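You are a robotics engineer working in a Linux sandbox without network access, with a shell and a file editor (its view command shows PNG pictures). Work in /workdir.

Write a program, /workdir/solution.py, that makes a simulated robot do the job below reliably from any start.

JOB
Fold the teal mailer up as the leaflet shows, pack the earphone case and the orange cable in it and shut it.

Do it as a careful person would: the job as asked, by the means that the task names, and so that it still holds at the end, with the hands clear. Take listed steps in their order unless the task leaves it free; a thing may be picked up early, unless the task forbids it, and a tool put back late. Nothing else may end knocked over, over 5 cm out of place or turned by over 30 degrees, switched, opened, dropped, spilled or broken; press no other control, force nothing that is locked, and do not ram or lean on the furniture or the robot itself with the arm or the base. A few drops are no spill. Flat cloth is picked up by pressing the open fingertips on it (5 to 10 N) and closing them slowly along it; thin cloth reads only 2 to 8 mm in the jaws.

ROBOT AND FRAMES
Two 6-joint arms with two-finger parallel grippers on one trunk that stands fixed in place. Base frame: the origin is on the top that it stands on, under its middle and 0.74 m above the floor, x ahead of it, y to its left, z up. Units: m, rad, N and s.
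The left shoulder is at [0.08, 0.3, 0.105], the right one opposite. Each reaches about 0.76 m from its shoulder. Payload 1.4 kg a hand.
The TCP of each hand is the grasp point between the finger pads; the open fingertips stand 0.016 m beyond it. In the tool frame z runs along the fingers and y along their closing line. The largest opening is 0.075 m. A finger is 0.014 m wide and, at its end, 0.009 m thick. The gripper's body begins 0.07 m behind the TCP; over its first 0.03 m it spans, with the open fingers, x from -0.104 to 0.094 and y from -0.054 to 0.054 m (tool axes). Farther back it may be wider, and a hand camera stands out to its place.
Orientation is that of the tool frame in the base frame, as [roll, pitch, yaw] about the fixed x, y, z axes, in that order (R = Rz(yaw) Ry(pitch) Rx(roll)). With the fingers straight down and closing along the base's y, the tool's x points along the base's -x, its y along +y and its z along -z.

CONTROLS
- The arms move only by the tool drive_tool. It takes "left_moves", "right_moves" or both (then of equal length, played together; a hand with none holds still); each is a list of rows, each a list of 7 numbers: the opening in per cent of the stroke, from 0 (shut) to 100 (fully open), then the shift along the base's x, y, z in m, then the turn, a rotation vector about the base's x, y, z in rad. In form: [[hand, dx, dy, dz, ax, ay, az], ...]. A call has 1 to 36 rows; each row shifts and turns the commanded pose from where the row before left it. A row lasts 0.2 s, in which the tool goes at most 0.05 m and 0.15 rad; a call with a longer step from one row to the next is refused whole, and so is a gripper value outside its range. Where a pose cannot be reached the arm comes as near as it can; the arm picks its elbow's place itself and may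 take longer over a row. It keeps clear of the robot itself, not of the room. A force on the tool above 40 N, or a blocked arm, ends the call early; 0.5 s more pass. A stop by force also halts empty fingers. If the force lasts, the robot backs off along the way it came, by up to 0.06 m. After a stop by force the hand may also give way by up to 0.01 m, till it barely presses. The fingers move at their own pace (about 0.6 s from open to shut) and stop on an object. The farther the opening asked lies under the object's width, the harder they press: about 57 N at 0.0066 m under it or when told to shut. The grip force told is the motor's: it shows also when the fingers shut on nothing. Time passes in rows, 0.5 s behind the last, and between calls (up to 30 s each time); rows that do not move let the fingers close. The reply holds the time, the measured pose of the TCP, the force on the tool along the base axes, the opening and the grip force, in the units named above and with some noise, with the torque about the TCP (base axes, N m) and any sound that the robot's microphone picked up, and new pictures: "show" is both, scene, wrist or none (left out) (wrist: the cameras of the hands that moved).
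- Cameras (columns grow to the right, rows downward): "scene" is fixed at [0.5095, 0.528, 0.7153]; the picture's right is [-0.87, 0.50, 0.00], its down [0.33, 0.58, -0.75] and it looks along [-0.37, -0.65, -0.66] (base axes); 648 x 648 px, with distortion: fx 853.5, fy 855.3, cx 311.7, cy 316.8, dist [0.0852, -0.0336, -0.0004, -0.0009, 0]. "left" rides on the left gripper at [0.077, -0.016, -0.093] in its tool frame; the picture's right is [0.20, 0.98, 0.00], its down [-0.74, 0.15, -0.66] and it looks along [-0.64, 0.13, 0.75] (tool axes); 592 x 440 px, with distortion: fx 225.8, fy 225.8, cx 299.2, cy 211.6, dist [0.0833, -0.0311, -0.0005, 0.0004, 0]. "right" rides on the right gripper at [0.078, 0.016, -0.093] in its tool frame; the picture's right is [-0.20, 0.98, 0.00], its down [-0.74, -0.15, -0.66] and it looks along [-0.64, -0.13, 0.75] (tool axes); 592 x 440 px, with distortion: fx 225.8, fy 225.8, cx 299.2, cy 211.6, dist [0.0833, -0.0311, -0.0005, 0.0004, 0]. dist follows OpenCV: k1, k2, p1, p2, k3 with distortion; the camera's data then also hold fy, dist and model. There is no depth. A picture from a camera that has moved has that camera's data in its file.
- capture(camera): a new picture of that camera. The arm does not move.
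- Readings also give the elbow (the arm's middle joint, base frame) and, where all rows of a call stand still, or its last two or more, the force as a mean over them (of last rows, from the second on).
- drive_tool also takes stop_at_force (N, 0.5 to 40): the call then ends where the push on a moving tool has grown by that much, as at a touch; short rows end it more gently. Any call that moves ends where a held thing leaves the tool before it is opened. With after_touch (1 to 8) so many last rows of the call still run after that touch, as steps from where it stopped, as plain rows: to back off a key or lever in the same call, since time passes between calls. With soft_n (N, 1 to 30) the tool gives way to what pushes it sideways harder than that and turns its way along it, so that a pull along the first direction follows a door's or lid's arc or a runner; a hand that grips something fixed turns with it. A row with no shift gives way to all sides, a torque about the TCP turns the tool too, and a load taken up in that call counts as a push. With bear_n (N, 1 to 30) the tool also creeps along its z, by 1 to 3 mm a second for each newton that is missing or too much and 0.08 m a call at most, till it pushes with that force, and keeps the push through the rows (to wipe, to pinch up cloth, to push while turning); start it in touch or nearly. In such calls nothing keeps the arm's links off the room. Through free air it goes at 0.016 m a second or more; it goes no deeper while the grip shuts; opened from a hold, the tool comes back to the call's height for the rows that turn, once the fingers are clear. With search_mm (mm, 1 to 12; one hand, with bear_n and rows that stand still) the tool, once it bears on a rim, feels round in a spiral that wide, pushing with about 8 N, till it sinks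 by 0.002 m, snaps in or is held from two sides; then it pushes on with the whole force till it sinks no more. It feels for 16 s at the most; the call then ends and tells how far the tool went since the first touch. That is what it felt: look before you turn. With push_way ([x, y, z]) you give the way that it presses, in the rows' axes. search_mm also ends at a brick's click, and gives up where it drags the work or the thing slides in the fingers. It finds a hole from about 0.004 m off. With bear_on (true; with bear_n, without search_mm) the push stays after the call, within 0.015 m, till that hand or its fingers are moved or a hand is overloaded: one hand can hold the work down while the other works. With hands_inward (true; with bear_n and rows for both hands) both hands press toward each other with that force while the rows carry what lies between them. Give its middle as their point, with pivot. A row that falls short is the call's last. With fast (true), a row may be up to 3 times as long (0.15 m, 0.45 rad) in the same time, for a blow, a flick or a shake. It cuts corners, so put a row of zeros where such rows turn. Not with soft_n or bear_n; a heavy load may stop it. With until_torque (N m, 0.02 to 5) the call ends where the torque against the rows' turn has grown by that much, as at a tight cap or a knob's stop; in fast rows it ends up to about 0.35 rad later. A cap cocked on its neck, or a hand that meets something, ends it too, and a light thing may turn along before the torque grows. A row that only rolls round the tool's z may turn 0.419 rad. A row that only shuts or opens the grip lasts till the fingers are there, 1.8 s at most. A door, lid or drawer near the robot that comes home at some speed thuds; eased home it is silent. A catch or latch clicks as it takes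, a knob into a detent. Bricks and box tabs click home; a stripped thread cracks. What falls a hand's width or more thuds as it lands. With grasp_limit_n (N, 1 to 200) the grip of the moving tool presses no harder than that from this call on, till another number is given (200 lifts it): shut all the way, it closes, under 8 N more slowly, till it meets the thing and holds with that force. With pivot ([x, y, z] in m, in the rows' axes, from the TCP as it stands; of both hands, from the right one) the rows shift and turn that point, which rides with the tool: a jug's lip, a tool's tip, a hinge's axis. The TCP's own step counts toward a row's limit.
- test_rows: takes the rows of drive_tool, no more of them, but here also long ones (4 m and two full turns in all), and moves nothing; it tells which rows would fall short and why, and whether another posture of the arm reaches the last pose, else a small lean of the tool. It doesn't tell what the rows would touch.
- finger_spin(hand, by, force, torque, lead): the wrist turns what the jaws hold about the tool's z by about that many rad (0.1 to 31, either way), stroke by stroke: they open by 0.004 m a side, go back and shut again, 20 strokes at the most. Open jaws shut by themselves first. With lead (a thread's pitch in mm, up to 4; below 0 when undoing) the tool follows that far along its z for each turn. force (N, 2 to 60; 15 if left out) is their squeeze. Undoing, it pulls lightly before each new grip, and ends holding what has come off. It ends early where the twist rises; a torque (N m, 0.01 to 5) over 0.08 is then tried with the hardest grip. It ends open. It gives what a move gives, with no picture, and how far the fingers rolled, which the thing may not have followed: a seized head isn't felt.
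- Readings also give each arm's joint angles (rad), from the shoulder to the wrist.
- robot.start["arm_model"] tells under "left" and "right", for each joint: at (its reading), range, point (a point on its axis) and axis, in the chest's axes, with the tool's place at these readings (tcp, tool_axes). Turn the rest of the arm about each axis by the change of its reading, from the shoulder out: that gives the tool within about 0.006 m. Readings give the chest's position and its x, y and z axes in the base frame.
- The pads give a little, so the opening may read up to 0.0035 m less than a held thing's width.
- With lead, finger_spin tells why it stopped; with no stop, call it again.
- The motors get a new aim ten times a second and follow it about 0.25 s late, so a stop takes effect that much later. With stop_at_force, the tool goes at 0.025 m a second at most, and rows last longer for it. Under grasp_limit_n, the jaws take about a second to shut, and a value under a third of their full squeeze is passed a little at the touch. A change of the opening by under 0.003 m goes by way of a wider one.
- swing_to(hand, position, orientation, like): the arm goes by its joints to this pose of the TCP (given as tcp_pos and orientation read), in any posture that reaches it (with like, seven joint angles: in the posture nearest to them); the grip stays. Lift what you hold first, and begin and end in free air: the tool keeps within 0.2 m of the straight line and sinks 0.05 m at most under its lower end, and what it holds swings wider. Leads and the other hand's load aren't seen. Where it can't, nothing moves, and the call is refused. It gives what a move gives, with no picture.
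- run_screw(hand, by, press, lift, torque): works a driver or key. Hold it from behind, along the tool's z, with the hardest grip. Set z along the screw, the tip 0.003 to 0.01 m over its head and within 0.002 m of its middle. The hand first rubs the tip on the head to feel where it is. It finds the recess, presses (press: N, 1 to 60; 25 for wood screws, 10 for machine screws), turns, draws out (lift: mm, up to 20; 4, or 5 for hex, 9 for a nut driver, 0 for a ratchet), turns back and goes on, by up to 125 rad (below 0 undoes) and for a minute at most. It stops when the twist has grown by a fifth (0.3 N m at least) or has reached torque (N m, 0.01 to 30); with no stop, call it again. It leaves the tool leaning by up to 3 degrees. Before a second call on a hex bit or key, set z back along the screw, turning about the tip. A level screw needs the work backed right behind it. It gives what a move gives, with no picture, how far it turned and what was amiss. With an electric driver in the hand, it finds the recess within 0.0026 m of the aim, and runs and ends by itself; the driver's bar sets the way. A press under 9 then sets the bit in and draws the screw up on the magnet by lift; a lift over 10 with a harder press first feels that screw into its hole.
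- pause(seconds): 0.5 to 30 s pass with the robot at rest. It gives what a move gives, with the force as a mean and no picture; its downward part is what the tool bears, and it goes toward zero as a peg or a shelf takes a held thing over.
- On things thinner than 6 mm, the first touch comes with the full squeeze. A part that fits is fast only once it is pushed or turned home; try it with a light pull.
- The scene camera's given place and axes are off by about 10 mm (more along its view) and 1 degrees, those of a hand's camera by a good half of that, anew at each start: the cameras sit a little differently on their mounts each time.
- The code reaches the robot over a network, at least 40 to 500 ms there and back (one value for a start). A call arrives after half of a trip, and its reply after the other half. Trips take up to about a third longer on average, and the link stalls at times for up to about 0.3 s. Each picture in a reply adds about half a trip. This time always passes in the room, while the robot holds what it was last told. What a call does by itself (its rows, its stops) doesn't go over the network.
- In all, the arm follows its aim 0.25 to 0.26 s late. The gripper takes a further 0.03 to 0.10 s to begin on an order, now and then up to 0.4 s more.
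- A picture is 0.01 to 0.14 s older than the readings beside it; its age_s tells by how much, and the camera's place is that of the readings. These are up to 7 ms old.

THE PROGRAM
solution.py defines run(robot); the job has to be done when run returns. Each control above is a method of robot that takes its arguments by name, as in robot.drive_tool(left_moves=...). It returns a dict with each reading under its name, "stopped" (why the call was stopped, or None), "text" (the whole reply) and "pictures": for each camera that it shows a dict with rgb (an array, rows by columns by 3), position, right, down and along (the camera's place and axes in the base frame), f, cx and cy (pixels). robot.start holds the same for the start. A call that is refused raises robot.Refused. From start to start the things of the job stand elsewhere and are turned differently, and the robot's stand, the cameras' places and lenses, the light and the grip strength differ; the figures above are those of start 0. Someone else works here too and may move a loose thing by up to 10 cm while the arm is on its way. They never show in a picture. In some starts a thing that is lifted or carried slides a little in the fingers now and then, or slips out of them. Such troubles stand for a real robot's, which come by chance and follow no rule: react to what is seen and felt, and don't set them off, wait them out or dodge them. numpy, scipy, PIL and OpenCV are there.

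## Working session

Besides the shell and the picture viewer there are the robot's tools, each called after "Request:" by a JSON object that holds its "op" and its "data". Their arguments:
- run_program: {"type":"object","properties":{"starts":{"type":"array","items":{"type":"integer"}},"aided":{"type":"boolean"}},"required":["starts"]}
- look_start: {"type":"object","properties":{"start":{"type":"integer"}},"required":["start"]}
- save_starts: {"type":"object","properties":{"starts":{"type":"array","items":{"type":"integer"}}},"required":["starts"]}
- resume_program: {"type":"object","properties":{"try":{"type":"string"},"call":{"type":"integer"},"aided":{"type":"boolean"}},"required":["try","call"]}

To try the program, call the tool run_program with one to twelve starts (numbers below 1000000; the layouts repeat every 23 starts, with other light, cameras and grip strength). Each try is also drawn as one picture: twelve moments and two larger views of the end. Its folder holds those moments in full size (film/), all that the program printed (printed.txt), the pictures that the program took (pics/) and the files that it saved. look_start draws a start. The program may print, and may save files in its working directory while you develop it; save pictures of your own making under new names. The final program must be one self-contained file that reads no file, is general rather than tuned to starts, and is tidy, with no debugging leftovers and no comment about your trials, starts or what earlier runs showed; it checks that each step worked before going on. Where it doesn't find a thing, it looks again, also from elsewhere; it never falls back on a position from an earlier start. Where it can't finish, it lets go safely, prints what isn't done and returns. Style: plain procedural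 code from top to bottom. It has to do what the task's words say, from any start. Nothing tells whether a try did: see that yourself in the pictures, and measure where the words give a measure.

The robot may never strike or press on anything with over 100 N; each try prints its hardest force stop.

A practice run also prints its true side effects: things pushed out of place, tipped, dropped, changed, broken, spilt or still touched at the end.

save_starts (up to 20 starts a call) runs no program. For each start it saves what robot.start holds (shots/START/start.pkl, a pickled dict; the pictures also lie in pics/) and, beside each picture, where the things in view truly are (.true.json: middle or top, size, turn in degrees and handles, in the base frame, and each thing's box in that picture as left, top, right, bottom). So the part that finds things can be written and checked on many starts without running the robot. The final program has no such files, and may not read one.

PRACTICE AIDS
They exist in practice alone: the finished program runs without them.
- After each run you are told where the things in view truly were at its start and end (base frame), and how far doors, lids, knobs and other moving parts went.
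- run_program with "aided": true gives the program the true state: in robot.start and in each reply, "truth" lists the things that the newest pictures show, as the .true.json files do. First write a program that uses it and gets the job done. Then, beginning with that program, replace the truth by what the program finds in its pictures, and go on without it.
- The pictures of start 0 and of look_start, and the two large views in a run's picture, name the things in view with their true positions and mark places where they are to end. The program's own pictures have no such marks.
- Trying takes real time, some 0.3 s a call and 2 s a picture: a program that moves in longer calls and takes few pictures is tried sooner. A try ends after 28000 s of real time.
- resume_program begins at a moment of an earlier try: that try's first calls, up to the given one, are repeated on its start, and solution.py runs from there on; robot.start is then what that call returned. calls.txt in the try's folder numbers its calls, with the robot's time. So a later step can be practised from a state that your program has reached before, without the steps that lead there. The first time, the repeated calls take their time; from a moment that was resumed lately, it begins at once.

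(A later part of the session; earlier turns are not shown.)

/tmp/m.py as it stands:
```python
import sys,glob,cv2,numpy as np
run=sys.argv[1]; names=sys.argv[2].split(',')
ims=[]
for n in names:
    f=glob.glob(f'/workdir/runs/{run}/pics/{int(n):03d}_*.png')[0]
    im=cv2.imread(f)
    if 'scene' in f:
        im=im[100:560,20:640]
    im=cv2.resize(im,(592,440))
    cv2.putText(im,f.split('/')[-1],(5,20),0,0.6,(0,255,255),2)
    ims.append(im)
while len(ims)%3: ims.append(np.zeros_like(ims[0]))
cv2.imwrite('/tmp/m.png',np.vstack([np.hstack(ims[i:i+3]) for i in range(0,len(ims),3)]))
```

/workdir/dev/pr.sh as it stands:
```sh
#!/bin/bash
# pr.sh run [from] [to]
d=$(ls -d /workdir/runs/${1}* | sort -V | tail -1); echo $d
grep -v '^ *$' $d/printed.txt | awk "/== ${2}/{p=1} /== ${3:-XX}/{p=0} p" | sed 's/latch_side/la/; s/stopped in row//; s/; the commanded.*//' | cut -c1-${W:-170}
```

View /tmp/m.png

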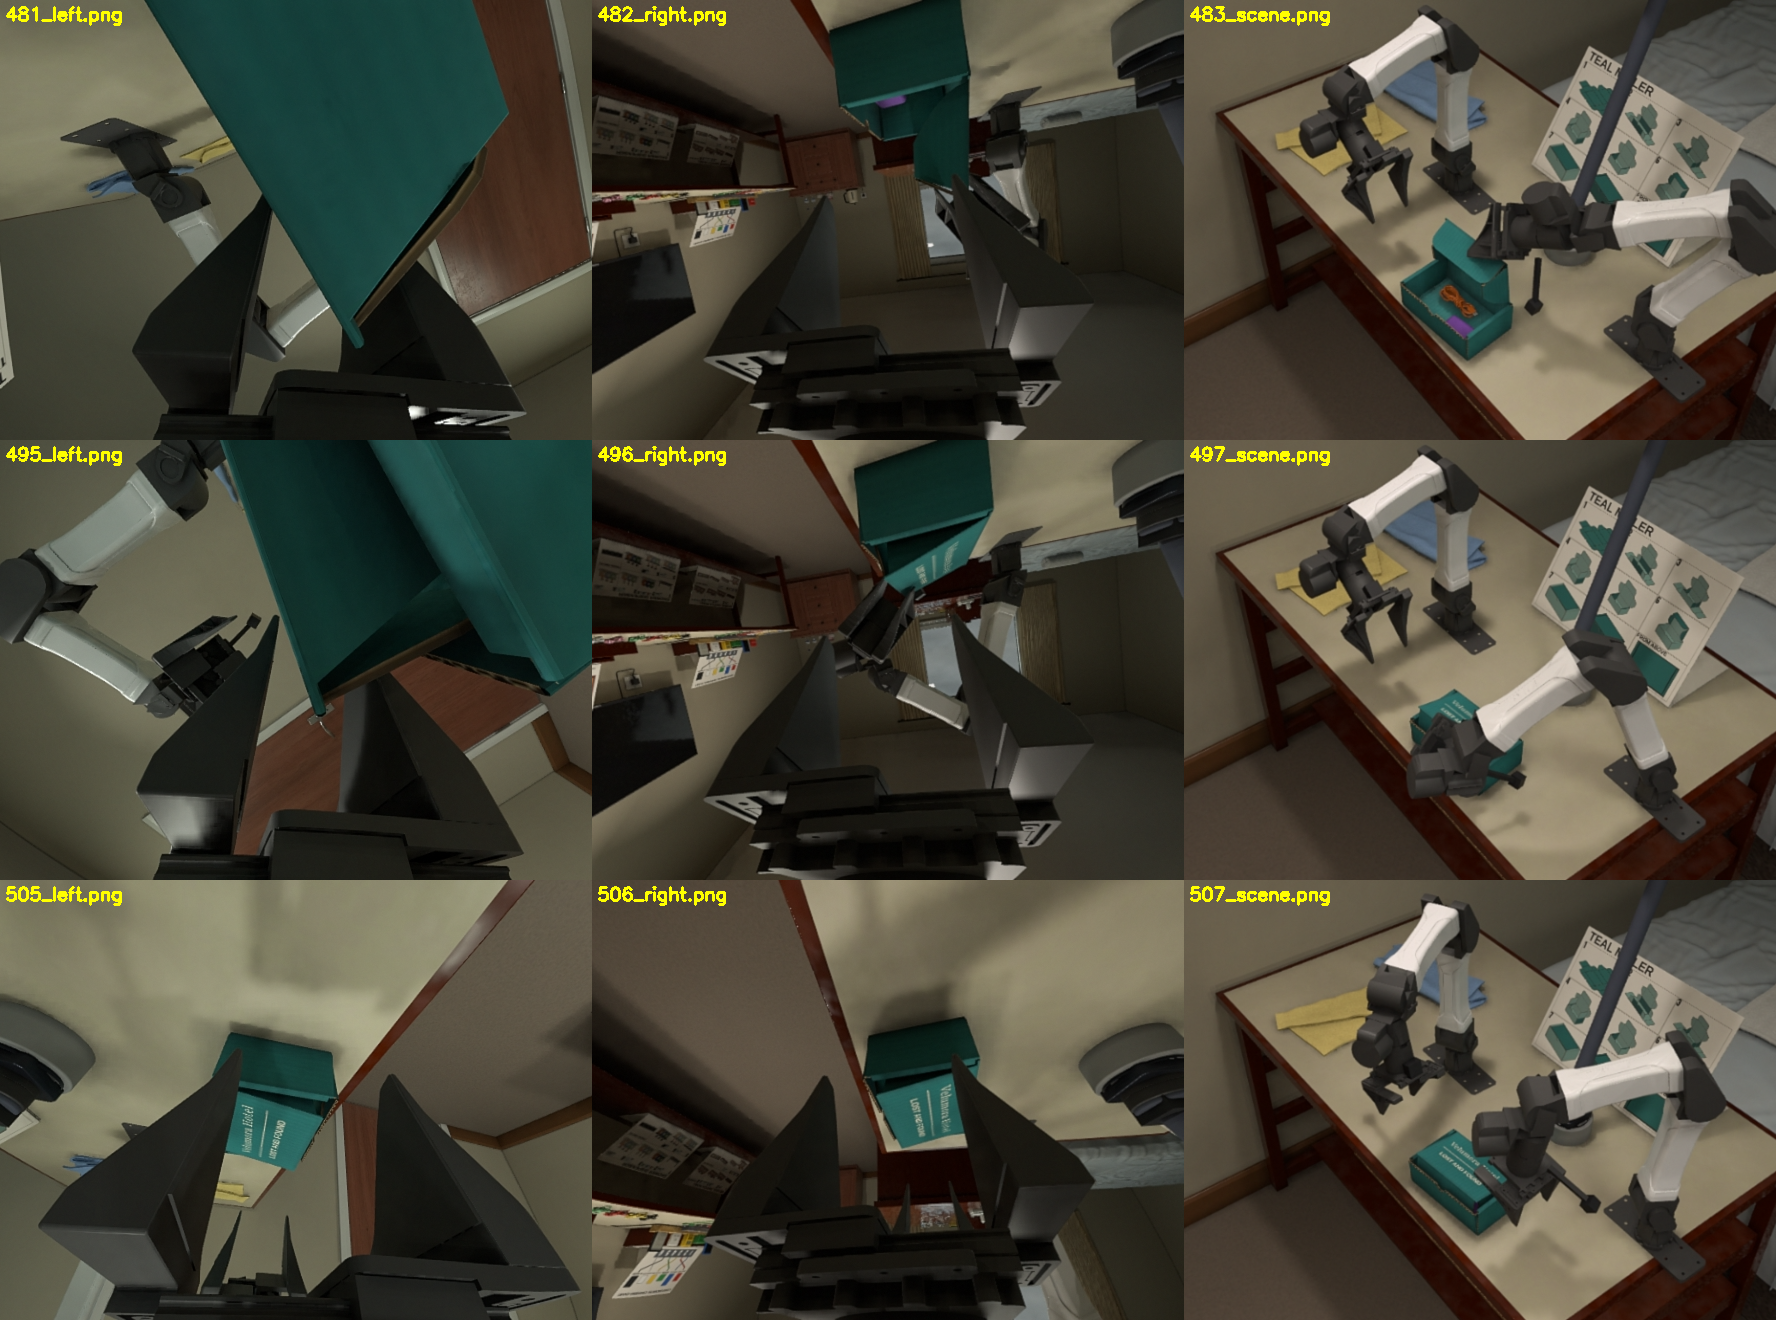

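```bash
cd /workdir; python3 /tmp/m.py 107_start204 463,464,465,483,484,485,499,500,501; sed -n '440,530p' runs/107_start204/calls.txt | tr '\n' ';'
```

```text
440 663.0 s drive_tool;441 663.9 s drive_tool;442 664.9 s drive_tool;443 665.8 s drive_tool;444 666.8 s drive_tool;445 667.8 s drive_tool;446 668.7 s drive_tool;447 669.5 s drive_tool;448 670.2 s drive_tool;449 673.6 s drive_tool;450 675.6 s drive_tool;451 676.6 s pause;452 676.7 s capture;453 676.8 s capture;454 676.9 s capture;455 680.4 s drive_tool;456 681.3 s drive_tool;457 682.3 s drive_tool;458 683.6 s drive_tool;459 684.8 s drive_tool;460 686.1 s drive_tool;461 686.9 s drive_tool;462 687.6 s drive_tool;463 688.9 s drive_tool;464 690.0 s drive_tool;465 692.6 s drive_tool;466 694.0 s drive_tool;467 695.0 s pause;468 695.1 s capture;469 695.2 s capture;470 695.3 s capture;471 698.9 s drive_tool;472 701.4 s drive_tool;473 703.8 s drive_tool;474 705.4 s drive_tool;475 707.2 s drive_tool;476 708.3 s pause;477 708.3 s capture;478 708.4 s capture;479 708.5 s capture;480 711.3 s drive_tool;481 712.4 s pause;482 712.4 s capture;483 712.5 s capture;484 712.6 s capture;485 718.1 s drive_tool;486 719.2 s pause;487 719.2 s capture;488 719.3 s capture;489 719.4 s capture;490 722.6 s drive_tool;491 725.2 s drive_tool;492 726.5 s drive_tool;493 728.9 s drive_tool;494 731.5 s drive_tool;495 732.5 s pause;496 732.6 s capture;497 732.7 s capture;498 732.8 s capture;499 737.2 s drive_tool;500 738.2 s pause;501 738.3 s capture;502 738.4 s capture;503 738.5 s capture;504 744.0 s drive_tool;505 745.1 s pause;506 745.1 s capture;507 745.2 s capture;508 745.3 s capture;509 748.7 s drive_tool;510 751.2 s drive_tool;511 753.2 s drive_tool;512 755.4 s drive_tool;513 759.4 s drive_tool;514 760.4 s pause;515 760.5 s capture;516 760.6 s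 capture;517 760.7 s capture;518 765.3 s drive_tool;519 766.4 s pause;520 766.4 s capture;521 766.5 s capture;522 766.6 s capture;523 772.2 s drive_tool;524 773.2 s pause;525 773.3 s capture;526 773.4 s capture;527 773.5 s capture;528 776.6 s drive_tool;529 779.2 s drive_tool;530 781.5 s drive_tool;
```

View /tmp/m.png

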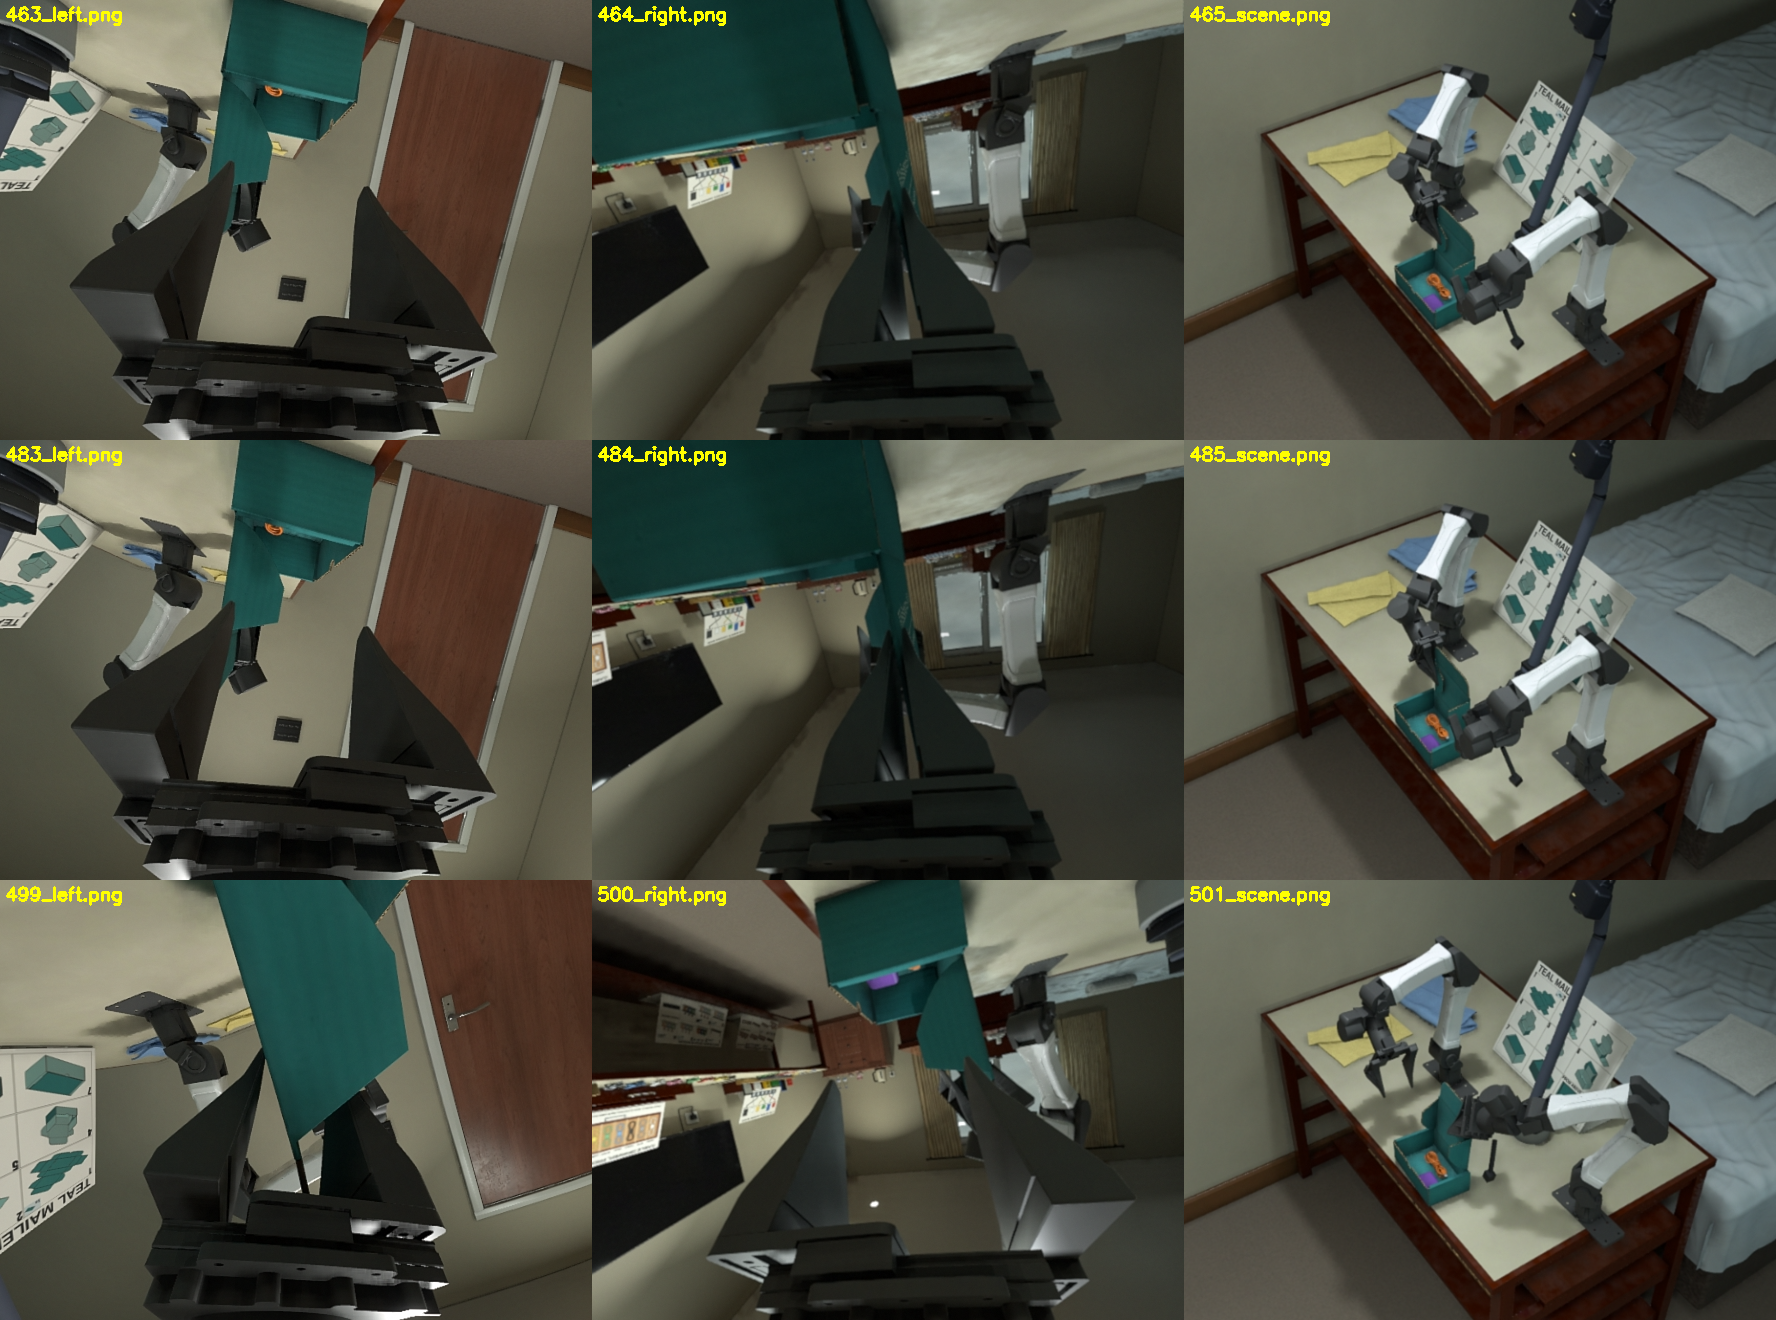

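```bash
cd /workdir; python3 /tmp/m.py 107_start201 471,472,473,491,492,493,512,513,514; sed -n '415,500p' runs/107_start201/calls.txt | tr '\n' ';'; echo; sed -n '428,452p' runs/107_start204/calls.txt | tr '\n' ';'
```

```text
415 639.5 s drive_tool;416 640.5 s pause;417 640.6 s capture;418 640.7 s capture;419 640.9 s capture;420 643.1 s drive_tool;421 644.7 s drive_tool;422 645.5 s drive_tool;423 646.5 s drive_tool;424 647.5 s drive_tool;425 648.4 s drive_tool;426 649.7 s drive_tool;427 657.4 s drive_tool;428 659.8 s drive_tool;429 661.2 s drive_tool;430 662.7 s drive_tool;431 664.0 s drive_tool;432 665.1 s drive_tool;433 666.1 s drive_tool;434 667.1 s drive_tool;435 668.0 s drive_tool;436 670.6 s drive_tool;437 673.2 s drive_tool;438 674.4 s drive_tool;439 675.4 s pause;440 675.5 s capture;441 675.6 s capture;442 675.8 s capture;443 678.7 s drive_tool;444 679.9 s drive_tool;445 680.9 s drive_tool;446 681.7 s drive_tool;447 682.5 s drive_tool;448 683.2 s drive_tool;449 684.0 s drive_tool;450 684.8 s drive_tool;451 685.6 s drive_tool;452 686.5 s drive_tool;453 687.3 s drive_tool;454 688.2 s drive_tool;455 688.9 s drive_tool;456 689.9 s drive_tool;457 692.5 s drive_tool;458 694.7 s drive_tool;459 695.8 s pause;460 695.9 s capture;461 696.0 s capture;462 696.1 s capture;463 699.7 s drive_tool;464 700.6 s drive_tool;465 701.6 s drive_tool;466 702.6 s drive_tool;467 703.6 s drive_tool;468 705.1 s drive_tool;469 706.4 s drive_tool;470 707.6 s drive_tool;471 708.9 s drive_tool;472 710.0 s drive_tool;473 712.1 s drive_tool;474 714.2 s drive_tool;475 716.8 s drive_tool;476 719.4 s drive_tool;477 722.0 s drive_tool;478 723.7 s drive_tool;479 725.3 s drive_tool;480 726.4 s pause;481 726.5 s capture;482 726.6 s capture;483 726.7 s capture;484 729.5 s drive_tool;485 730.6 s pause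;486 730.7 s capture;487 730.8 s capture;488 730.9 s capture;489 732.7 s drive_tool;490 734.1 s drive_tool;491 735.5 s drive_tool;492 736.9 s drive_tool;493 742.1 s drive_tool;494 743.1 s pause;495 743.2 s capture;496 743.3 s capture;497 743.5 s capture;498 746.7 s drive_tool;499 749.3 s drive_tool;500 750.7 s drive_tool;
428 650.4 s drive_tool;429 652.9 s drive_tool;430 654.1 s drive_tool;431 655.1 s pause;432 655.2 s capture;433 655.3 s capture;434 655.4 s capture;435 658.1 s drive_tool;436 659.3 s drive_tool;437 660.3 s drive_tool;438 661.0 s drive_tool;439 662.0 s drive_tool;440 663.0 s drive_tool;441 663.9 s drive_tool;442 664.9 s drive_tool;443 665.8 s drive_tool;444 666.8 s drive_tool;445 667.8 s drive_tool;446 668.7 s drive_tool;447 669.5 s drive_tool;448 670.2 s drive_tool;449 673.6 s drive_tool;450 675.6 s drive_tool;451 676.6 s pause;452 676.7 s capture;
```

View /tmp/m.png

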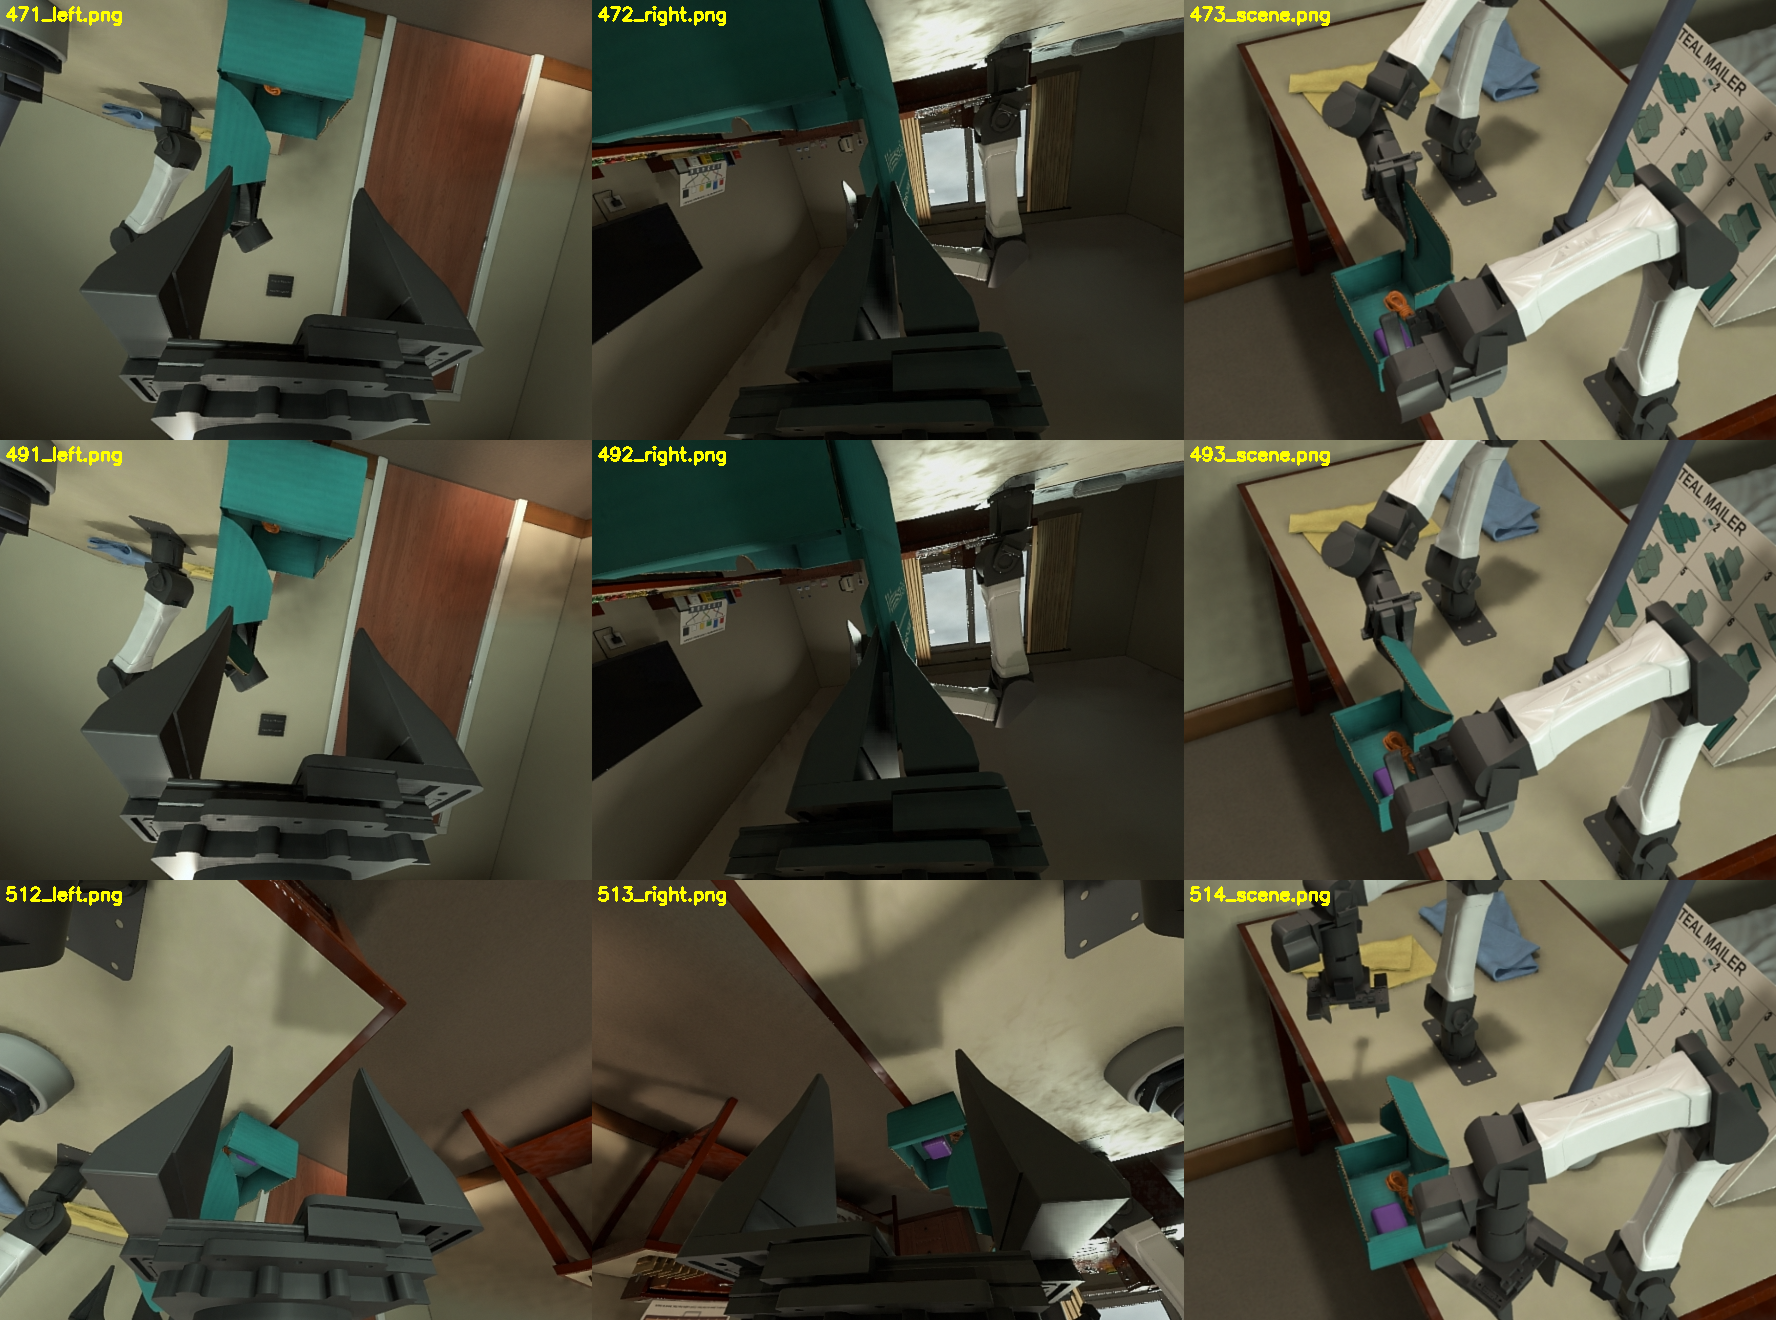

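```bash
cd /workdir; cat dev/mk.py; cat dev/pl.sh; ls dev; ls runs | grep -E '^(100|101|106)_'; ls runs/106_start133 | head
```

```text
#!/usr/bin/env python3
"""mk.py [truth] [last=stage] [from=run:stage] [skip=a,b]"""
import sys,glob,pickle,base64,zlib
A=dict((a.split('=')+[1])[:2] for a in sys.argv[1:])
src=''.join(open(f).read() for f in sorted(glob.glob('/workdir/src/[a-y]_*.py')))+open('/workdir/dev/truth.py').read()+open('/workdir/dev/shim.py').read()
res=None
if 'exp' in A: src+=open('/workdir/dev/'+A['exp']+'.py').read()
if 'from' in A:
    r,st=A['from'].split(':'); blobs=[]
    for d in sum((sorted(glob.glob(f'/workdir/runs/{x}*')) for x in r.split(',')),[]):
        s=pickle.load(open(d+'/snaps.pkl','rb'))
        if st in s: blobs.append(s[st]); print(d.split('/')[-1],s[st][2],end='; ')
    res=base64.b64encode(zlib.compress(pickle.dumps(blobs))).decode()
src+=f"\nTRUTH={'truth' in A}\nLAST={A.get('last')!r}\nSKIP={A.get('skip','').split(',')!r}\nPICS={A.get('pics','').split(',')!r}\nRESUME={res!r}\n"
compile(src,'solution.py','exec'); open('/workdir/solution.py','w').write(src); print('built',src.count('\n'))
#!/bin/bash
/workdir/dev/pr.sh "$@" | sed -E 's/ (C[lr]|E[BF][lr]|I[lr]|O[lr])=[0-9]+//g'
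chk.py
clear.py
col.pkl
col2.pkl
coll.pkl
crop.py
dry.py
e1.py
e2.py
e3.py
e4.py
e5.py
e6.py
e7.py
e8.py
e9.py
ed.py
ev.py
feas.py
fitcol.py
fitcol2.py
fitcol3.py
geo.py
geo0.py
lib.py
m.py
mk.py
mk.sh
off.py
p1.py
p10.py
p2.py
p3.py
p4.py
p5.py
p6.py
p7.py
p8.py
p9.py
pl.sh
pr.sh
rect.py
sheet.py
shim.py
spheres.pkl
tl.py
top.py
truth.py
v0.py
x1.py
x2.py
x3.py
100_start100
100_start101
100_start102
100_start103
100_start92
100_start93
100_start94
100_start95
100_start96
100_start97
100_start98
100_start99
101_start104
101_start105
101_start106
101_start107
101_start108
101_start109
101_start110
101_start111
101_start112
101_start113
101_start114
101_start132
106_start115
106_start116
106_start120
106_start123
106_start126
106_start128
106_start129
106_start130
106_start131
106_start133
106_start134
106_start155
calls.txt
film
film.png
looks.pkl
pics
printed.txt
snaps.pkl
solution.py
```

```bash
cd /workdir; W=200 dev/pr.sh 106_start133 lid | grep -v REACH | head -120
```

```text
/workdir/runs/106_start133
== lid 402 t680
[403] grip_lid:4 r(-65,-60,108) e(-1,0,2) w2 | 308,0,-2  L=5 Wr=-0
[407] LOOK check_unmoved:2 308,0,-2 B=84 Cl=87 Cr=87 EBr=89 EFr=90 F=86 Ir=93 L=5 Ol=90 Or=90 || off 0,0,0  [0.79]
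[408] carry:6 l(8,170,148) e(0,0,-2) w75 r(-65,-60,109) e(2,2,3) w2 | 312,-1,0  
[412] LOOK hold_lid:5 312,-1,0 B=84 Cl=87 Cr=87 EBr=89 EFr=90 F=85 Ir=93 L=5 Ol=90 Or=90 || off -2,0,-2 Wl=17 Wr=21 [0.62]
[413] fold_wing:11 l(-97,112,117) e(0,-2,0) w0 r(-64,-61,109) e(1,0,3) w2 | 315,-2,-2 tilt1 
[414] fold_wing:12 l(-81,116,118) e(-1,-2,0) w43 r(-65,-59,110) e(3,2,4) w2 | 321,-6,-5 tilt1 Wl=18
[415] fold_wing:14 l(-79,111,118) e(-2,-2,-1) w52 r(-66,-58,110) e(6,1,4) w2 | 324,-8,-5 tilt1 Wl=30
[416] fold_wing:14 l(-74,103,118) e(0,0,-1) w57 r(-66,-58,109) e(5,0,3) w2 | 324,-9,-5  Wl=50
[417] fold_wing:14 l(-70,92,118) e(0,1,-1) w62 r(-67,-58,109) e(6,0,3) w3 | 324,-8,-4  Wl=70
[418] fold_wing:14 l(-68,76,119) e(1,0,2) w57 r(-67,-58,108) e(5,2,2) w3 | 323,-5,-3  Wl=101
[419] fold_wing:14 l(-63,67,117) e(3,1,3) w37 r(-66,-60,108) e(5,1,2) w3 | 321,-3,-2  Wl=126
[420] fold_wing:15 l(-61,63,107) e(5,2,-1) w3 r(-66,-59,108) e(2,1,2) w3 | 318,-4,-2  Wl=172
[421] release_lid:1 r(-68,-163,139) e(-1,-1,0) w40 | 318,-5,-3  Wr=4
[422] fold_wing:11 l(-62,63,107) e(5,2,-1) w3 r(-97,-110,114) e(2,2,-3) w0 | 318,-5,-3  
[423] fold_wing:12 l(-63,62,108) e(5,0,0) w4 r(-78,-111,117) e(-3,2,-1) w42 | 320,-4,-1  Wr=35
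[424] fold_wing:14 l(-61,63,108) e(5,1,0) w4 r(-75,-104,118) e(-3,2,-1) w52 | 320,-3,0  Wr=53
[425] fold_wing:14 l(-62,62,108) e(6,1,0) w4 r(-69,-95,119) e(-2,1,0) w58 | 320,-3,-1  Wr=74
[426] fold_wing:14 l(-63,63,107) e(6,1,-1) w4 r(-63,-82,121) e(0,0,2) w61 | 320,-5,-2  Wr=90
[427] fold_wing:14 l(-63,61,107) e(6,0,-1) w4 r(-65,-69,121) e(-1,2,3) w57 | 319,-5,-3  L=3 Wr=115
[428] fold_wing:14 l(-62,63,107) e(6,1,-1) w3 r(-58,-60,116) e(2,0,2) w37 | 317,-8,-4  Wr=127
[429] fold_wing:15 l(-63,63,107) e(7,2,-1) w3 r(-66,-56,110) e(4,-1,2) w5 | 321,-4,-2  Wr=172
[430] release_wing:4 l(-45,161,137) e(-2,-1,-2) w54 | 319,-2,-1  Wl=103
[431] fold_wings:5 l(8,170,149) e(-2,-1,-1) w74 | 319,-2,-1  
[435] LOOK fold_wings:7 319,-2,-1 B=85 Cl=87 Cr=87 EBr=90 EFr=90 F=86 Ir=93 L=4 Ol=90 Or=90 Wl=103 Wr=172 || off 0,0,1  [0.76]
[436] break_tuck:12 l(-91,3,211) e(-1,-1,-5) w0 | 319,-2,-1  
[437] insist:4 l(-67,4,217) e(2,0,-1) w0 r(-65,-56,111) e(0,1,1) w5 | 319,-2,-1  L=5 T=6
[438] insist:4 l(-50,6,214) e(4,0,-4) w0 r(-64,-55,112) e(-4,1,2) w5 | 315,-4,-2  L=8 T=14
[439] insist:4 l(-48,6,213) e(-1,0,-3) w0 r(-64,-54,111) e(-4,0,1) w5 | 315,-5,-2  T=16
[440] insist:4 l(-44,7,212) e(-5,0,-2) w0 r(-63,-55,111) e(-3,0,0) w5 | 315,-5,-2  T=20
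[441] insist:4 l(-41,6,210) e(-5,0,-1) w0 r(-62,-56,111) e(-2,0,1) w5 | 316,-5,-3  B=85 T=23
[442] insist:4 l(-36,6,208) e(-5,0,0) w0 r(-61,-56,111) e(-1,0,1) w5 | 316,-5,-3  T=31
[443] insist:4 l(-29,6,202) e(-2,-1,-1) w0 r(-61,-56,111) e(-1,0,1) w5 | 316,-5,-3  T=44
[444] insist:4 l(-25,7,194) e(-1,0,-4) w0 r(-62,-55,110) e(-1,-1,0) w5 | 316,-5,-2  L=6 T=59
[445] insist:4 l(-22,7,192) e(-1,-1,-1) w0 r(-61,-55,110) e(0,0,0) w5 | 316,-5,-2  T=65
[446] insist:4 l(-19,6,187) e(1,0,0) w0 r(-61,-56,110) e(1,0,0) w5 | 317,-4,-2  T=73
[447] insist:4 l(-18,7,182) e(2,0,1) w0 r(-61,-57,109) e(2,-1,-1) w5 | 318,-4,-2  L=4 T=83
[448] insist:4 l(-20,7,178) e(1,1,4) w0 r(-62,-56,110) e(3,-1,0) w5 | 319,-3,-1  T=90
[449] insist:4 l(-22,5,177) e(1,0,7) w0 r(-61,-57,110) e(4,-1,-1) w5 | 319,-3,-1  
[450] break_tuck:15 l(-59,28,230) e(0,-2,-4) w0 r(-63,-56,111) e(3,0,1) w4 | 319,-2,0  T=47
[451] break_tuck:17 l(16,168,150) e(1,-2,0) w74 | 319,-2,0  L=3
[455] LOOK break_tuck:18 319,-2,0 B=87 Cl=87 Cr=86 EBr=90 EFr=90 F=86 Ir=93 L=3 Ol=90 Or=90 T=47 Wl=103 Wr=172 || off 1,0,0  [0.81]
[456] take_corner:5 l(-65,3,209) e(-3,-1,3) w40 | 319,-2,0  
[457] insist:4 l(-58,4,197) e(-2,-1,3) w54 | 319,-2,0  
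[458] insist:4 l(-55,4,183) e(-3,0,-2) w62 | 319,-2,0  T=56
[459] insist:4 l(-51,4,173) e(-1,0,-3) w67 | 319,-2,0  T=72
[460] insist:4 l(-49,5,165) e(0,0,-2) w70 | 319,-2,0  T=82
[461] insist:4 l(-48,5,159) e(0,1,-1) w70 | 319,-2,0  T=90
[462] insist:4 l(-48,4,156) e(1,0,3) w70 | 319,-2,-1  T=92
[463] insist:4 l(-44,4,159) e(2,0,4) w58 | 318,-2,0  
[464] insist:4 l(-42,4,161) e(2,0,2) w46 | 318,-2,0  T=94
   STOP  3 (left hand): the held thing left the tool
[466] take_corner:7 l(-45,4,159) e(1,-2,-1) w42 | 320,-4,-1  
[467] release_wing:4 r(-35,-162,140) e(-3,2,1) w55 | 313,2,1  L=10 T=115 Wr=106
[468] take_corner:9 l(-37,4,146) e(4,3,-9) w42 r(19,-173,150) e(-1,1,0) w75 | 313,2,1  B=87
[472] LOOK take_corner:10 313,2,1 B=87 Cl=87 Cr=86 EBl=90 EFl=90 F=86 Il=93 L=10 Ol=90 T=115 Wl=103 Wr=106 || off 0,1,0 Wr=-8 [0.87]
   STOP  2 (left hand): the held thing left the tool
[474] shut_lid:10 l(-39,6,150) e(3,1,-3) w40 | 317,4,2  L=7 Wr=103
[475] shut_lid:10 l(-27,6,145) e(3,2,-5) w40 | 317,4,2  L=15
[476] shut_lid:10 l(-12,6,138) e(4,1,-5) w40 | 317,4,2  L=26
[477] shut_lid:10 l(1,5,129) e(3,0,-4) w40 | 317,4,2  L=36
[478] shut_lid:10 l(12,5,117) e(3,1,-5) w41 | 317,4,2  L=47
[479] shut_lid:10 l(21,5,105) e(-4,2,-7) w41 | 309,4,2  L=56
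[480] shut_lid:10 l(26,6,92) e(-7,3,-8) w40 | 306,6,1  L=66
[481] shut_lid:10 l(30,6,81) e(-8,4,-8) w40 | 304,6,1  L=73
   STOP  2 (left hand): the held thing left the tool
[483] shut_lid:10 l(36,4,82) e(-7,0,4) w40 | 302,4,1  T=106
[487] LOOK shut_lid:11 302,4,1 B=88 Cl=87 Cr=86 EFr=90 F=86 Il=93 Ir=93 L=73 Ol=90 Or=90 T=106 Wl=103 Wr=103 || off 0,2,0  [0.8]
[488] shut_lid:12 l(31,5,76) e(-8,-1,-1) w52 | 302,5,1  F=84 L=75 T=103
[489] shut_lid:13 l(28,10,70) e(-6,5,-12) w58 | 304,6,0  L=95 T=84
[490] shut_lid:14 l(28,11,71) e(-7,5,-6) w60 | 303,6,0  
[492] shut_lid:16 l(48,12,146) e(-3,-2,-4) w60 | 303,5,0  
[493] shut_lid:17 l(18,173,121) e(0,-1,-4) w75 r(24,-170,125) e(0,1,0) w75 | 303,5,0  
[497] LOOK shut_lid:18 303,5,0 B=88 Cl=86 Cr=86 EFl=90 EFr=90 F=84 Il=93 Ir=93 L=94 Ol=90 Or=90 T=84 Wl=103 Wr=103 || off 1,1,0  [0.81]
[498] run:8 l(-41,281,134) e(3,-5,-6) w75 r(-38,-292,141) e(5,2,1) w75 | 303,5,0  
The mailer is folded, packed and shut.
END 498 t810 [303.5   4.7  -0.1] B=88 Cl=86 Cr=86 EFl=90 EFr=90 F=84 Il=93 Ir=93 L=94 Ol=90 Or=90 T=84 Wl=103 Wr=103
```

```bash
cd /workdir; cat dev/shim.py; cat dev/pr.sh; grep -n -i "blocked" runs/10[016]_*/printed.txt runs/9[0-9]_*/printed.txt | cut -c1-200 | head -20
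```

```text
# ======== development shim ========
import sys, pickle, copy, base64, traceback, time, zlib
np.set_printoptions(precision=1, suppress=True, linewidth=200)
DEV = dict(n=0, truth=None, looks=[], snaps={}, shift=None, log=[])
def _state(): return copy.deepcopy({k: v for k, v in S.items() if k not in ('robot', 'views', 'reply', 'edge_views')})
class Spy:
    def __init__(o, r): o.r = r; o.start = r.start; o.Refused = r.Refused
    def __getattr__(o, name):
        def f(**k):
            out = getattr(o.r, name)(**k); DEV['n'] += 1
            if out.get('truth'): DEV['truth'] = out['truth']
            if out.get('stopped'): print('   STOP', out['stopped'][:110])
            if name != 'test_rows':
                for l in out['text'].split('\n'):
                    if 'out of reach' in l: print('   REACH', l[:5], l.split('can:')[1][:130])
            if out.get('heard'): print('   HEARD', out['heard'])
            return out
        return f
def _true():
    if not DEV['truth']: return None, np.full(len(KEYS), np.nan), {}
    p, a, by = true_state(DEV['truth'])
    if p is not None and DEV['shift'] is not None:
        p = np.r_[carried(DEV['shift'][0], np.r_[p[:2], 0])[:2], p[2] + DEV['shift'][1]]
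    return p, a, by
def _where():
    f = sys._getframe(2)
    return f'{f.f_code.co_name}:{f.f_lineno - f.f_code.co_firstlineno}'
def _I(x): return ','.join(str(int(round(k))) for k in x)
def _report(tag, hands):
    p, a, by = _true(); inv = np.linalg.inv(mailer_frame(S['place'] if p is None else p)); t = ''
    for s in hands:
        tips = fingertips(s); e = inv[:3, :3] @ (tips[:3, 3] - S['goal'][s][0][:3, 3])
        if tag.startswith('insist'): e = inv[:3, :3] @ (tips[:3, 3] - sys._getframe(2).f_locals['step'][s][0][:3, 3])
        t += f" {NAME[s][0]}({_I(carried(inv, tips[:3, 3]))}) e({_I(e)}) w{read_width(s):.0f}"
        F = np.linalg.norm(S['reply'][NAME[s] + '_wrist_force']); t += f' f{F:.0f}' if F > 24 else ''
    m = by.get('teal mailer', {})
    if 'latch' in tag and hands: t += ' t%.0f g%.0f sum%.1f' % (-hands[0] * np.degrees(np.arcsin((inv @ fingertips(hands[0]))[2, 1])), S['reply'][NAME[hands[0]] + '_grasp_force'], sum(a[index(k, hands[0])] for k in ('outer', 'top', 'inner')))
    print(f"[{DEV['n']}] {tag}{t} |", '' if p is None else _I(p), 'tilt%d' % m['tilt'] if m.get('tilt') else '', _changed(a))
def _changed(a):
    last = DEV.setdefault('shown', np.zeros(len(KEYS))); new = np.abs(a - last) >= 1.5; last[new] = a[new]
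    return ' '.join(f'{n}={x:.0f}' for n, x, k in sorted(zip(SHORT, a, new)) if k)
_move, _look, _calibrate, _spot = move, look, calibrate, spot
def move(*steps, **k):
    tag = _where()
    try: _move(*steps, **k)
    finally: _report(tag, [s for s in (1, -1) if any(s in w for w in steps)])
    if tag in PICS:
        take(1, -1, 0); DEV['log'][-1]['tag'] = 'pic ' + tag
def _keep(views): return [{k: (np.clip(np.dstack(x) - 6, 0, 255).astype(np.uint8) if k == 'rgb' else x) for k, x in v.items() if k not in ('teal', 'hidden')} for v in views]
_take = take
def take(*sides):
    wait(0.5); out = []; DEV['raw'] = []
    for s in sides:
        pic = S['robot'].capture(camera=NAME[s])['pictures'][NAME[s]]; out.append(make_view(s, pic))
        DEV['raw'].append((s, {**pic, 'rgb': cv2.imencode('.png', pic['rgb'])[1]}))
    DEV['log'].append(dict(n=DEV['n'], raw=DEV['raw'], reply={k: v for k, v in S['reply'].items() if k not in ('pictures', 'truth')}, state=_state(), true=_true(), tag=_where()))
    return out
def look(*args, **k):
    tag = _where(); i = len(DEV['log']); t0 = time.process_time()
    DEV['q'] = out = []
    try: _look(*args, **k)
    except Trouble: print('LOOK FAILED', tag, out); raise
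    finally: DEV['log'][i].update(look=(args, k), tag=tag)
    p, a, by = _true()
    if p is None: print(f"[{DEV['n']}] LOOK {tag}", _I(S['place']), show_angles(S['angles']), out); return out
    if TRUTH:
        S['place'] = p; S['angles'] = np.where(np.isnan(a), S['angles'], a)
        print(f"[{DEV['n']}] LOOK {tag}", _I(p), show_angles(S['angles']))
    else:
        print(f"[{DEV['n']}] LOOK {tag}", _I(p), show_angles(a), '|| off', _I(S['place'] - p), show_angles(S['angles'] - a, 8), out)
    return out
_fit = fit
def fit(*a, **k):
    out = _fit(*a, **k)
    if k.get('learn'): print('FIT %.2f' % out)
    return out
def calibrate(*a):
    try: _calibrate(*a)
    finally:
        DEV['shift'] = None; p = _true()[0]
        if p is not None: DEV['shift'] = (mailer_frame(S['place']) @ np.linalg.inv(mailer_frame(p)), S['place'][2] - p[2])
        print('CAL', S['place'], p, 'edge', S.get('edge'), S['errors'][1][:6], S['errors'][-1][:6], S['errors'][0][6:])
def spot(thing, views):
    out = _spot(thing, views); t = _true()[2].get(thing)
    print('   SPOT', thing, out, t and (_I(carried(DEV['shift'][0], np.array(t['centre']) * 1000)), round(t['yaw'] + DEV['shift'][1])))
    return out
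NAMES = 'find park edge lift back front setback earsL earsR sideL sideR centre case cable lid end'.split()
_attempt, _run, _begin, _judge = attempt, run, begin, judge
def judge(*a):
    DEV['q'].append(round(float(_judge(*a)), 2)); return DEV['q'][-1]
DEV['q'] = []
class Done(Exception): pass
def _snap(name): DEV['snaps'][name] = (name, _state() | {'joints0': np.array(S['reply']['left_joint angles'])}, DEV['n'], DEV['shift'], S['reply']['t'])
def attempt(*step):
    name = NAMES[JOB.index(step)]
    if JOB.index(step) < DEV['first'] or name in SKIP: return True
    _snap(name)
    if DEV.get('done'): raise Done
    print('==', name, DEV['n'], 't%.0f' % S['reply']['t']); DEV['done'] = name == LAST
    return _attempt(*step)
def begin(spy):
    DEV['first'] = 0
    if RESUME:
        blobs = pickle.loads(zlib.decompress(base64.b64decode(RESUME)))
        name, st, n, shift, _ = min(blobs, key=lambda b: abs(b[4] - spy.start['t']) + np.abs(b[1]['joints0'] - np.array(spy.start.get('left_joint angles'))).sum())
        S.update(clicks=0, latched=set(), adrift=set(), edge_views=[]); S['left edge'] = 335; S.update(st); S.update(robot=spy, reply=spy.start, views=[]); DEV.update(n=n, shift=shift, first=NAMES.index(name))
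    else: _begin(spy)
def run(robot):
    DEV['truth'] = robot.start.get('truth')
    try: _run(Spy(robot))
    except Done: pass
    except Exception: print('FAILED', traceback.format_exc()[-600:])
    p, a, by = _true(); print('END', DEV['n'], 't%.0f' % S['reply']['t'], p, show_angles(a))
    pickle.dump(DEV['log'], open('looks.pkl', 'wb')); pickle.dump(DEV['snaps'], open('snaps.pkl', 'wb'))
    print(' ' * 3000)
#!/bin/bash
# pr.sh run [from] [to]
d=$(ls -d /workdir/runs/${1}* | sort -V | tail -1); echo $d
grep -v '^ *$' $d/printed.txt | awk "/== ${2}/{p=1} /== ${3:-XX}/{p=0} p" | sed 's/latch_side/la/; s/stopped in row//; s/; the commanded.*//' | cut -c1-${W:-170}
runs/101_start112/printed.txt:292:   STOP stopped in row 5 (left hand): the arm was blocked; the commanded pose is now the measured onegrep: runs/9[0-9]_*/printed.txt: No such file or directory
```

```bash
cd /workdir; awk '/== lid/{f=1} f' runs/106_start133/printed.txt | sed -n '34,75p' | cut -c1-330
```

```text
[444] insist:4 l(-25,7,194) e(-1,0,-4) w0 r(-62,-55,110) e(-1,-1,0) w5 | 316,-5,-2  L=6 T=59
[445] insist:4 l(-22,7,192) e(-1,-1,-1) w0 r(-61,-55,110) e(0,0,0) w5 | 316,-5,-2  T=65
[446] insist:4 l(-19,6,187) e(1,0,0) w0 r(-61,-56,110) e(1,0,0) w5 | 317,-4,-2  T=73
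[447] insist:4 l(-18,7,182) e(2,0,1) w0 r(-61,-57,109) e(2,-1,-1) w5 | 318,-4,-2  L=4 T=83
[448] insist:4 l(-20,7,178) e(1,1,4) w0 r(-62,-56,110) e(3,-1,0) w5 | 319,-3,-1  T=90
[449] insist:4 l(-22,5,177) e(1,0,7) w0 r(-61,-57,110) e(4,-1,-1) w5 | 319,-3,-1  
[450] break_tuck:15 l(-59,28,230) e(0,-2,-4) w0 r(-63,-56,111) e(3,0,1) w4 | 319,-2,0  T=47
[451] break_tuck:17 l(16,168,150) e(1,-2,0) w74 | 319,-2,0  L=3
[455] LOOK break_tuck:18 319,-2,0 B=87 Cl=87 Cr=86 EBr=90 EFr=90 F=86 Ir=93 L=3 Ol=90 Or=90 T=47 Wl=103 Wr=172 || off 1,0,0  [0.81]
[456] take_corner:5 l(-65,3,209) e(-3,-1,3) w40 | 319,-2,0  
[457] insist:4 l(-58,4,197) e(-2,-1,3) w54 | 319,-2,0  
[458] insist:4 l(-55,4,183) e(-3,0,-2) w62 | 319,-2,0  T=56
[459] insist:4 l(-51,4,173) e(-1,0,-3) w67 | 319,-2,0  T=72
[460] insist:4 l(-49,5,165) e(0,0,-2) w70 | 319,-2,0  T=82
[461] insist:4 l(-48,5,159) e(0,1,-1) w70 | 319,-2,0  T=90
[462] insist:4 l(-48,4,156) e(1,0,3) w70 | 319,-2,-1  T=92
[463] insist:4 l(-44,4,159) e(2,0,4) w58 | 318,-2,0  
[464] insist:4 l(-42,4,161) e(2,0,2) w46 | 318,-2,0  T=94
   STOP stopped in row 3 (left hand): the held thing left the tool; the commanded pose is now the measured one
[466] take_corner:7 l(-45,4,159) e(1,-2,-1) w42 | 320,-4,-1  
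[467] release_wing:4 r(-35,-162,140) e(-3,2,1) w55 | 313,2,1  L=10 T=115 Wr=106
[468] take_corner:9 l(-37,4,146) e(4,3,-9) w42 r(19,-173,150) e(-1,1,0) w75 | 313,2,1  B=87
[472] LOOK take_corner:10 313,2,1 B=87 Cl=87 Cr=86 EBl=90 EFl=90 F=86 Il=93 L=10 Ol=90 T=115 Wl=103 Wr=106 || off 0,1,0 Wr=-8 [0.87]
   STOP stopped in row 2 (left hand): the held thing left the tool; the commanded pose is now the measured one
[474] shut_lid:10 l(-39,6,150) e(3,1,-3) w40 | 317,4,2  L=7 Wr=103
[475] shut_lid:10 l(-27,6,145) e(3,2,-5) w40 | 317,4,2  L=15
[476] shut_lid:10 l(-12,6,138) e(4,1,-5) w40 | 317,4,2  L=26
[477] shut_lid:10 l(1,5,129) e(3,0,-4) w40 | 317,4,2  L=36
[478] shut_lid:10 l(12,5,117) e(3,1,-5) w41 | 317,4,2  L=47
[479] shut_lid:10 l(21,5,105) e(-4,2,-7) w41 | 309,4,2  L=56
[480] shut_lid:10 l(26,6,92) e(-7,3,-8) w40 | 306,6,1  L=66
[481] shut_lid:10 l(30,6,81) e(-8,4,-8) w40 | 304,6,1  L=73
   STOP stopped in row 2 (left hand): the held thing left the tool; the commanded pose is now the measured one
[483] shut_lid:10 l(36,4,82) e(-7,0,4) w40 | 302,4,1  T=106
[487] LOOK shut_lid:11 302,4,1 B=88 Cl=87 Cr=86 EFr=90 F=86 Il=93 Ir=93 L=73 Ol=90 Or=90 T=106 Wl=103 Wr=103 || off 0,2,0  [0.8]
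[488] shut_lid:12 l(31,5,76) e(-8,-1,-1) w52 | 302,5,1  F=84 L=75 T=103
[489] shut_lid:13 l(28,10,70) e(-6,5,-12) w58 | 304,6,0  L=95 T=84
[490] shut_lid:14 l(28,11,71) e(-7,5,-6) w60 | 303,6,0  
[492] shut_lid:16 l(48,12,146) e(-3,-2,-4) w60 | 303,5,0  
[493] shut_lid:17 l(18,173,121) e(0,-1,-4) w75 r(24,-170,125) e(0,1,0) w75 | 303,5,0  
[497] LOOK shut_lid:18 303,5,0 B=88 Cl=86 Cr=86 EFl=90 EFr=90 F=84 Il=93 Ir=93 L=94 Ol=90 Or=90 T=84 Wl=103 Wr=103 || off 1,1,0  [0.81]
[498] run:8 l(-41,281,134) e(3,-5,-6) w75 r(-38,-292,141) e(5,2,1) w75 | 303,5,0  
```

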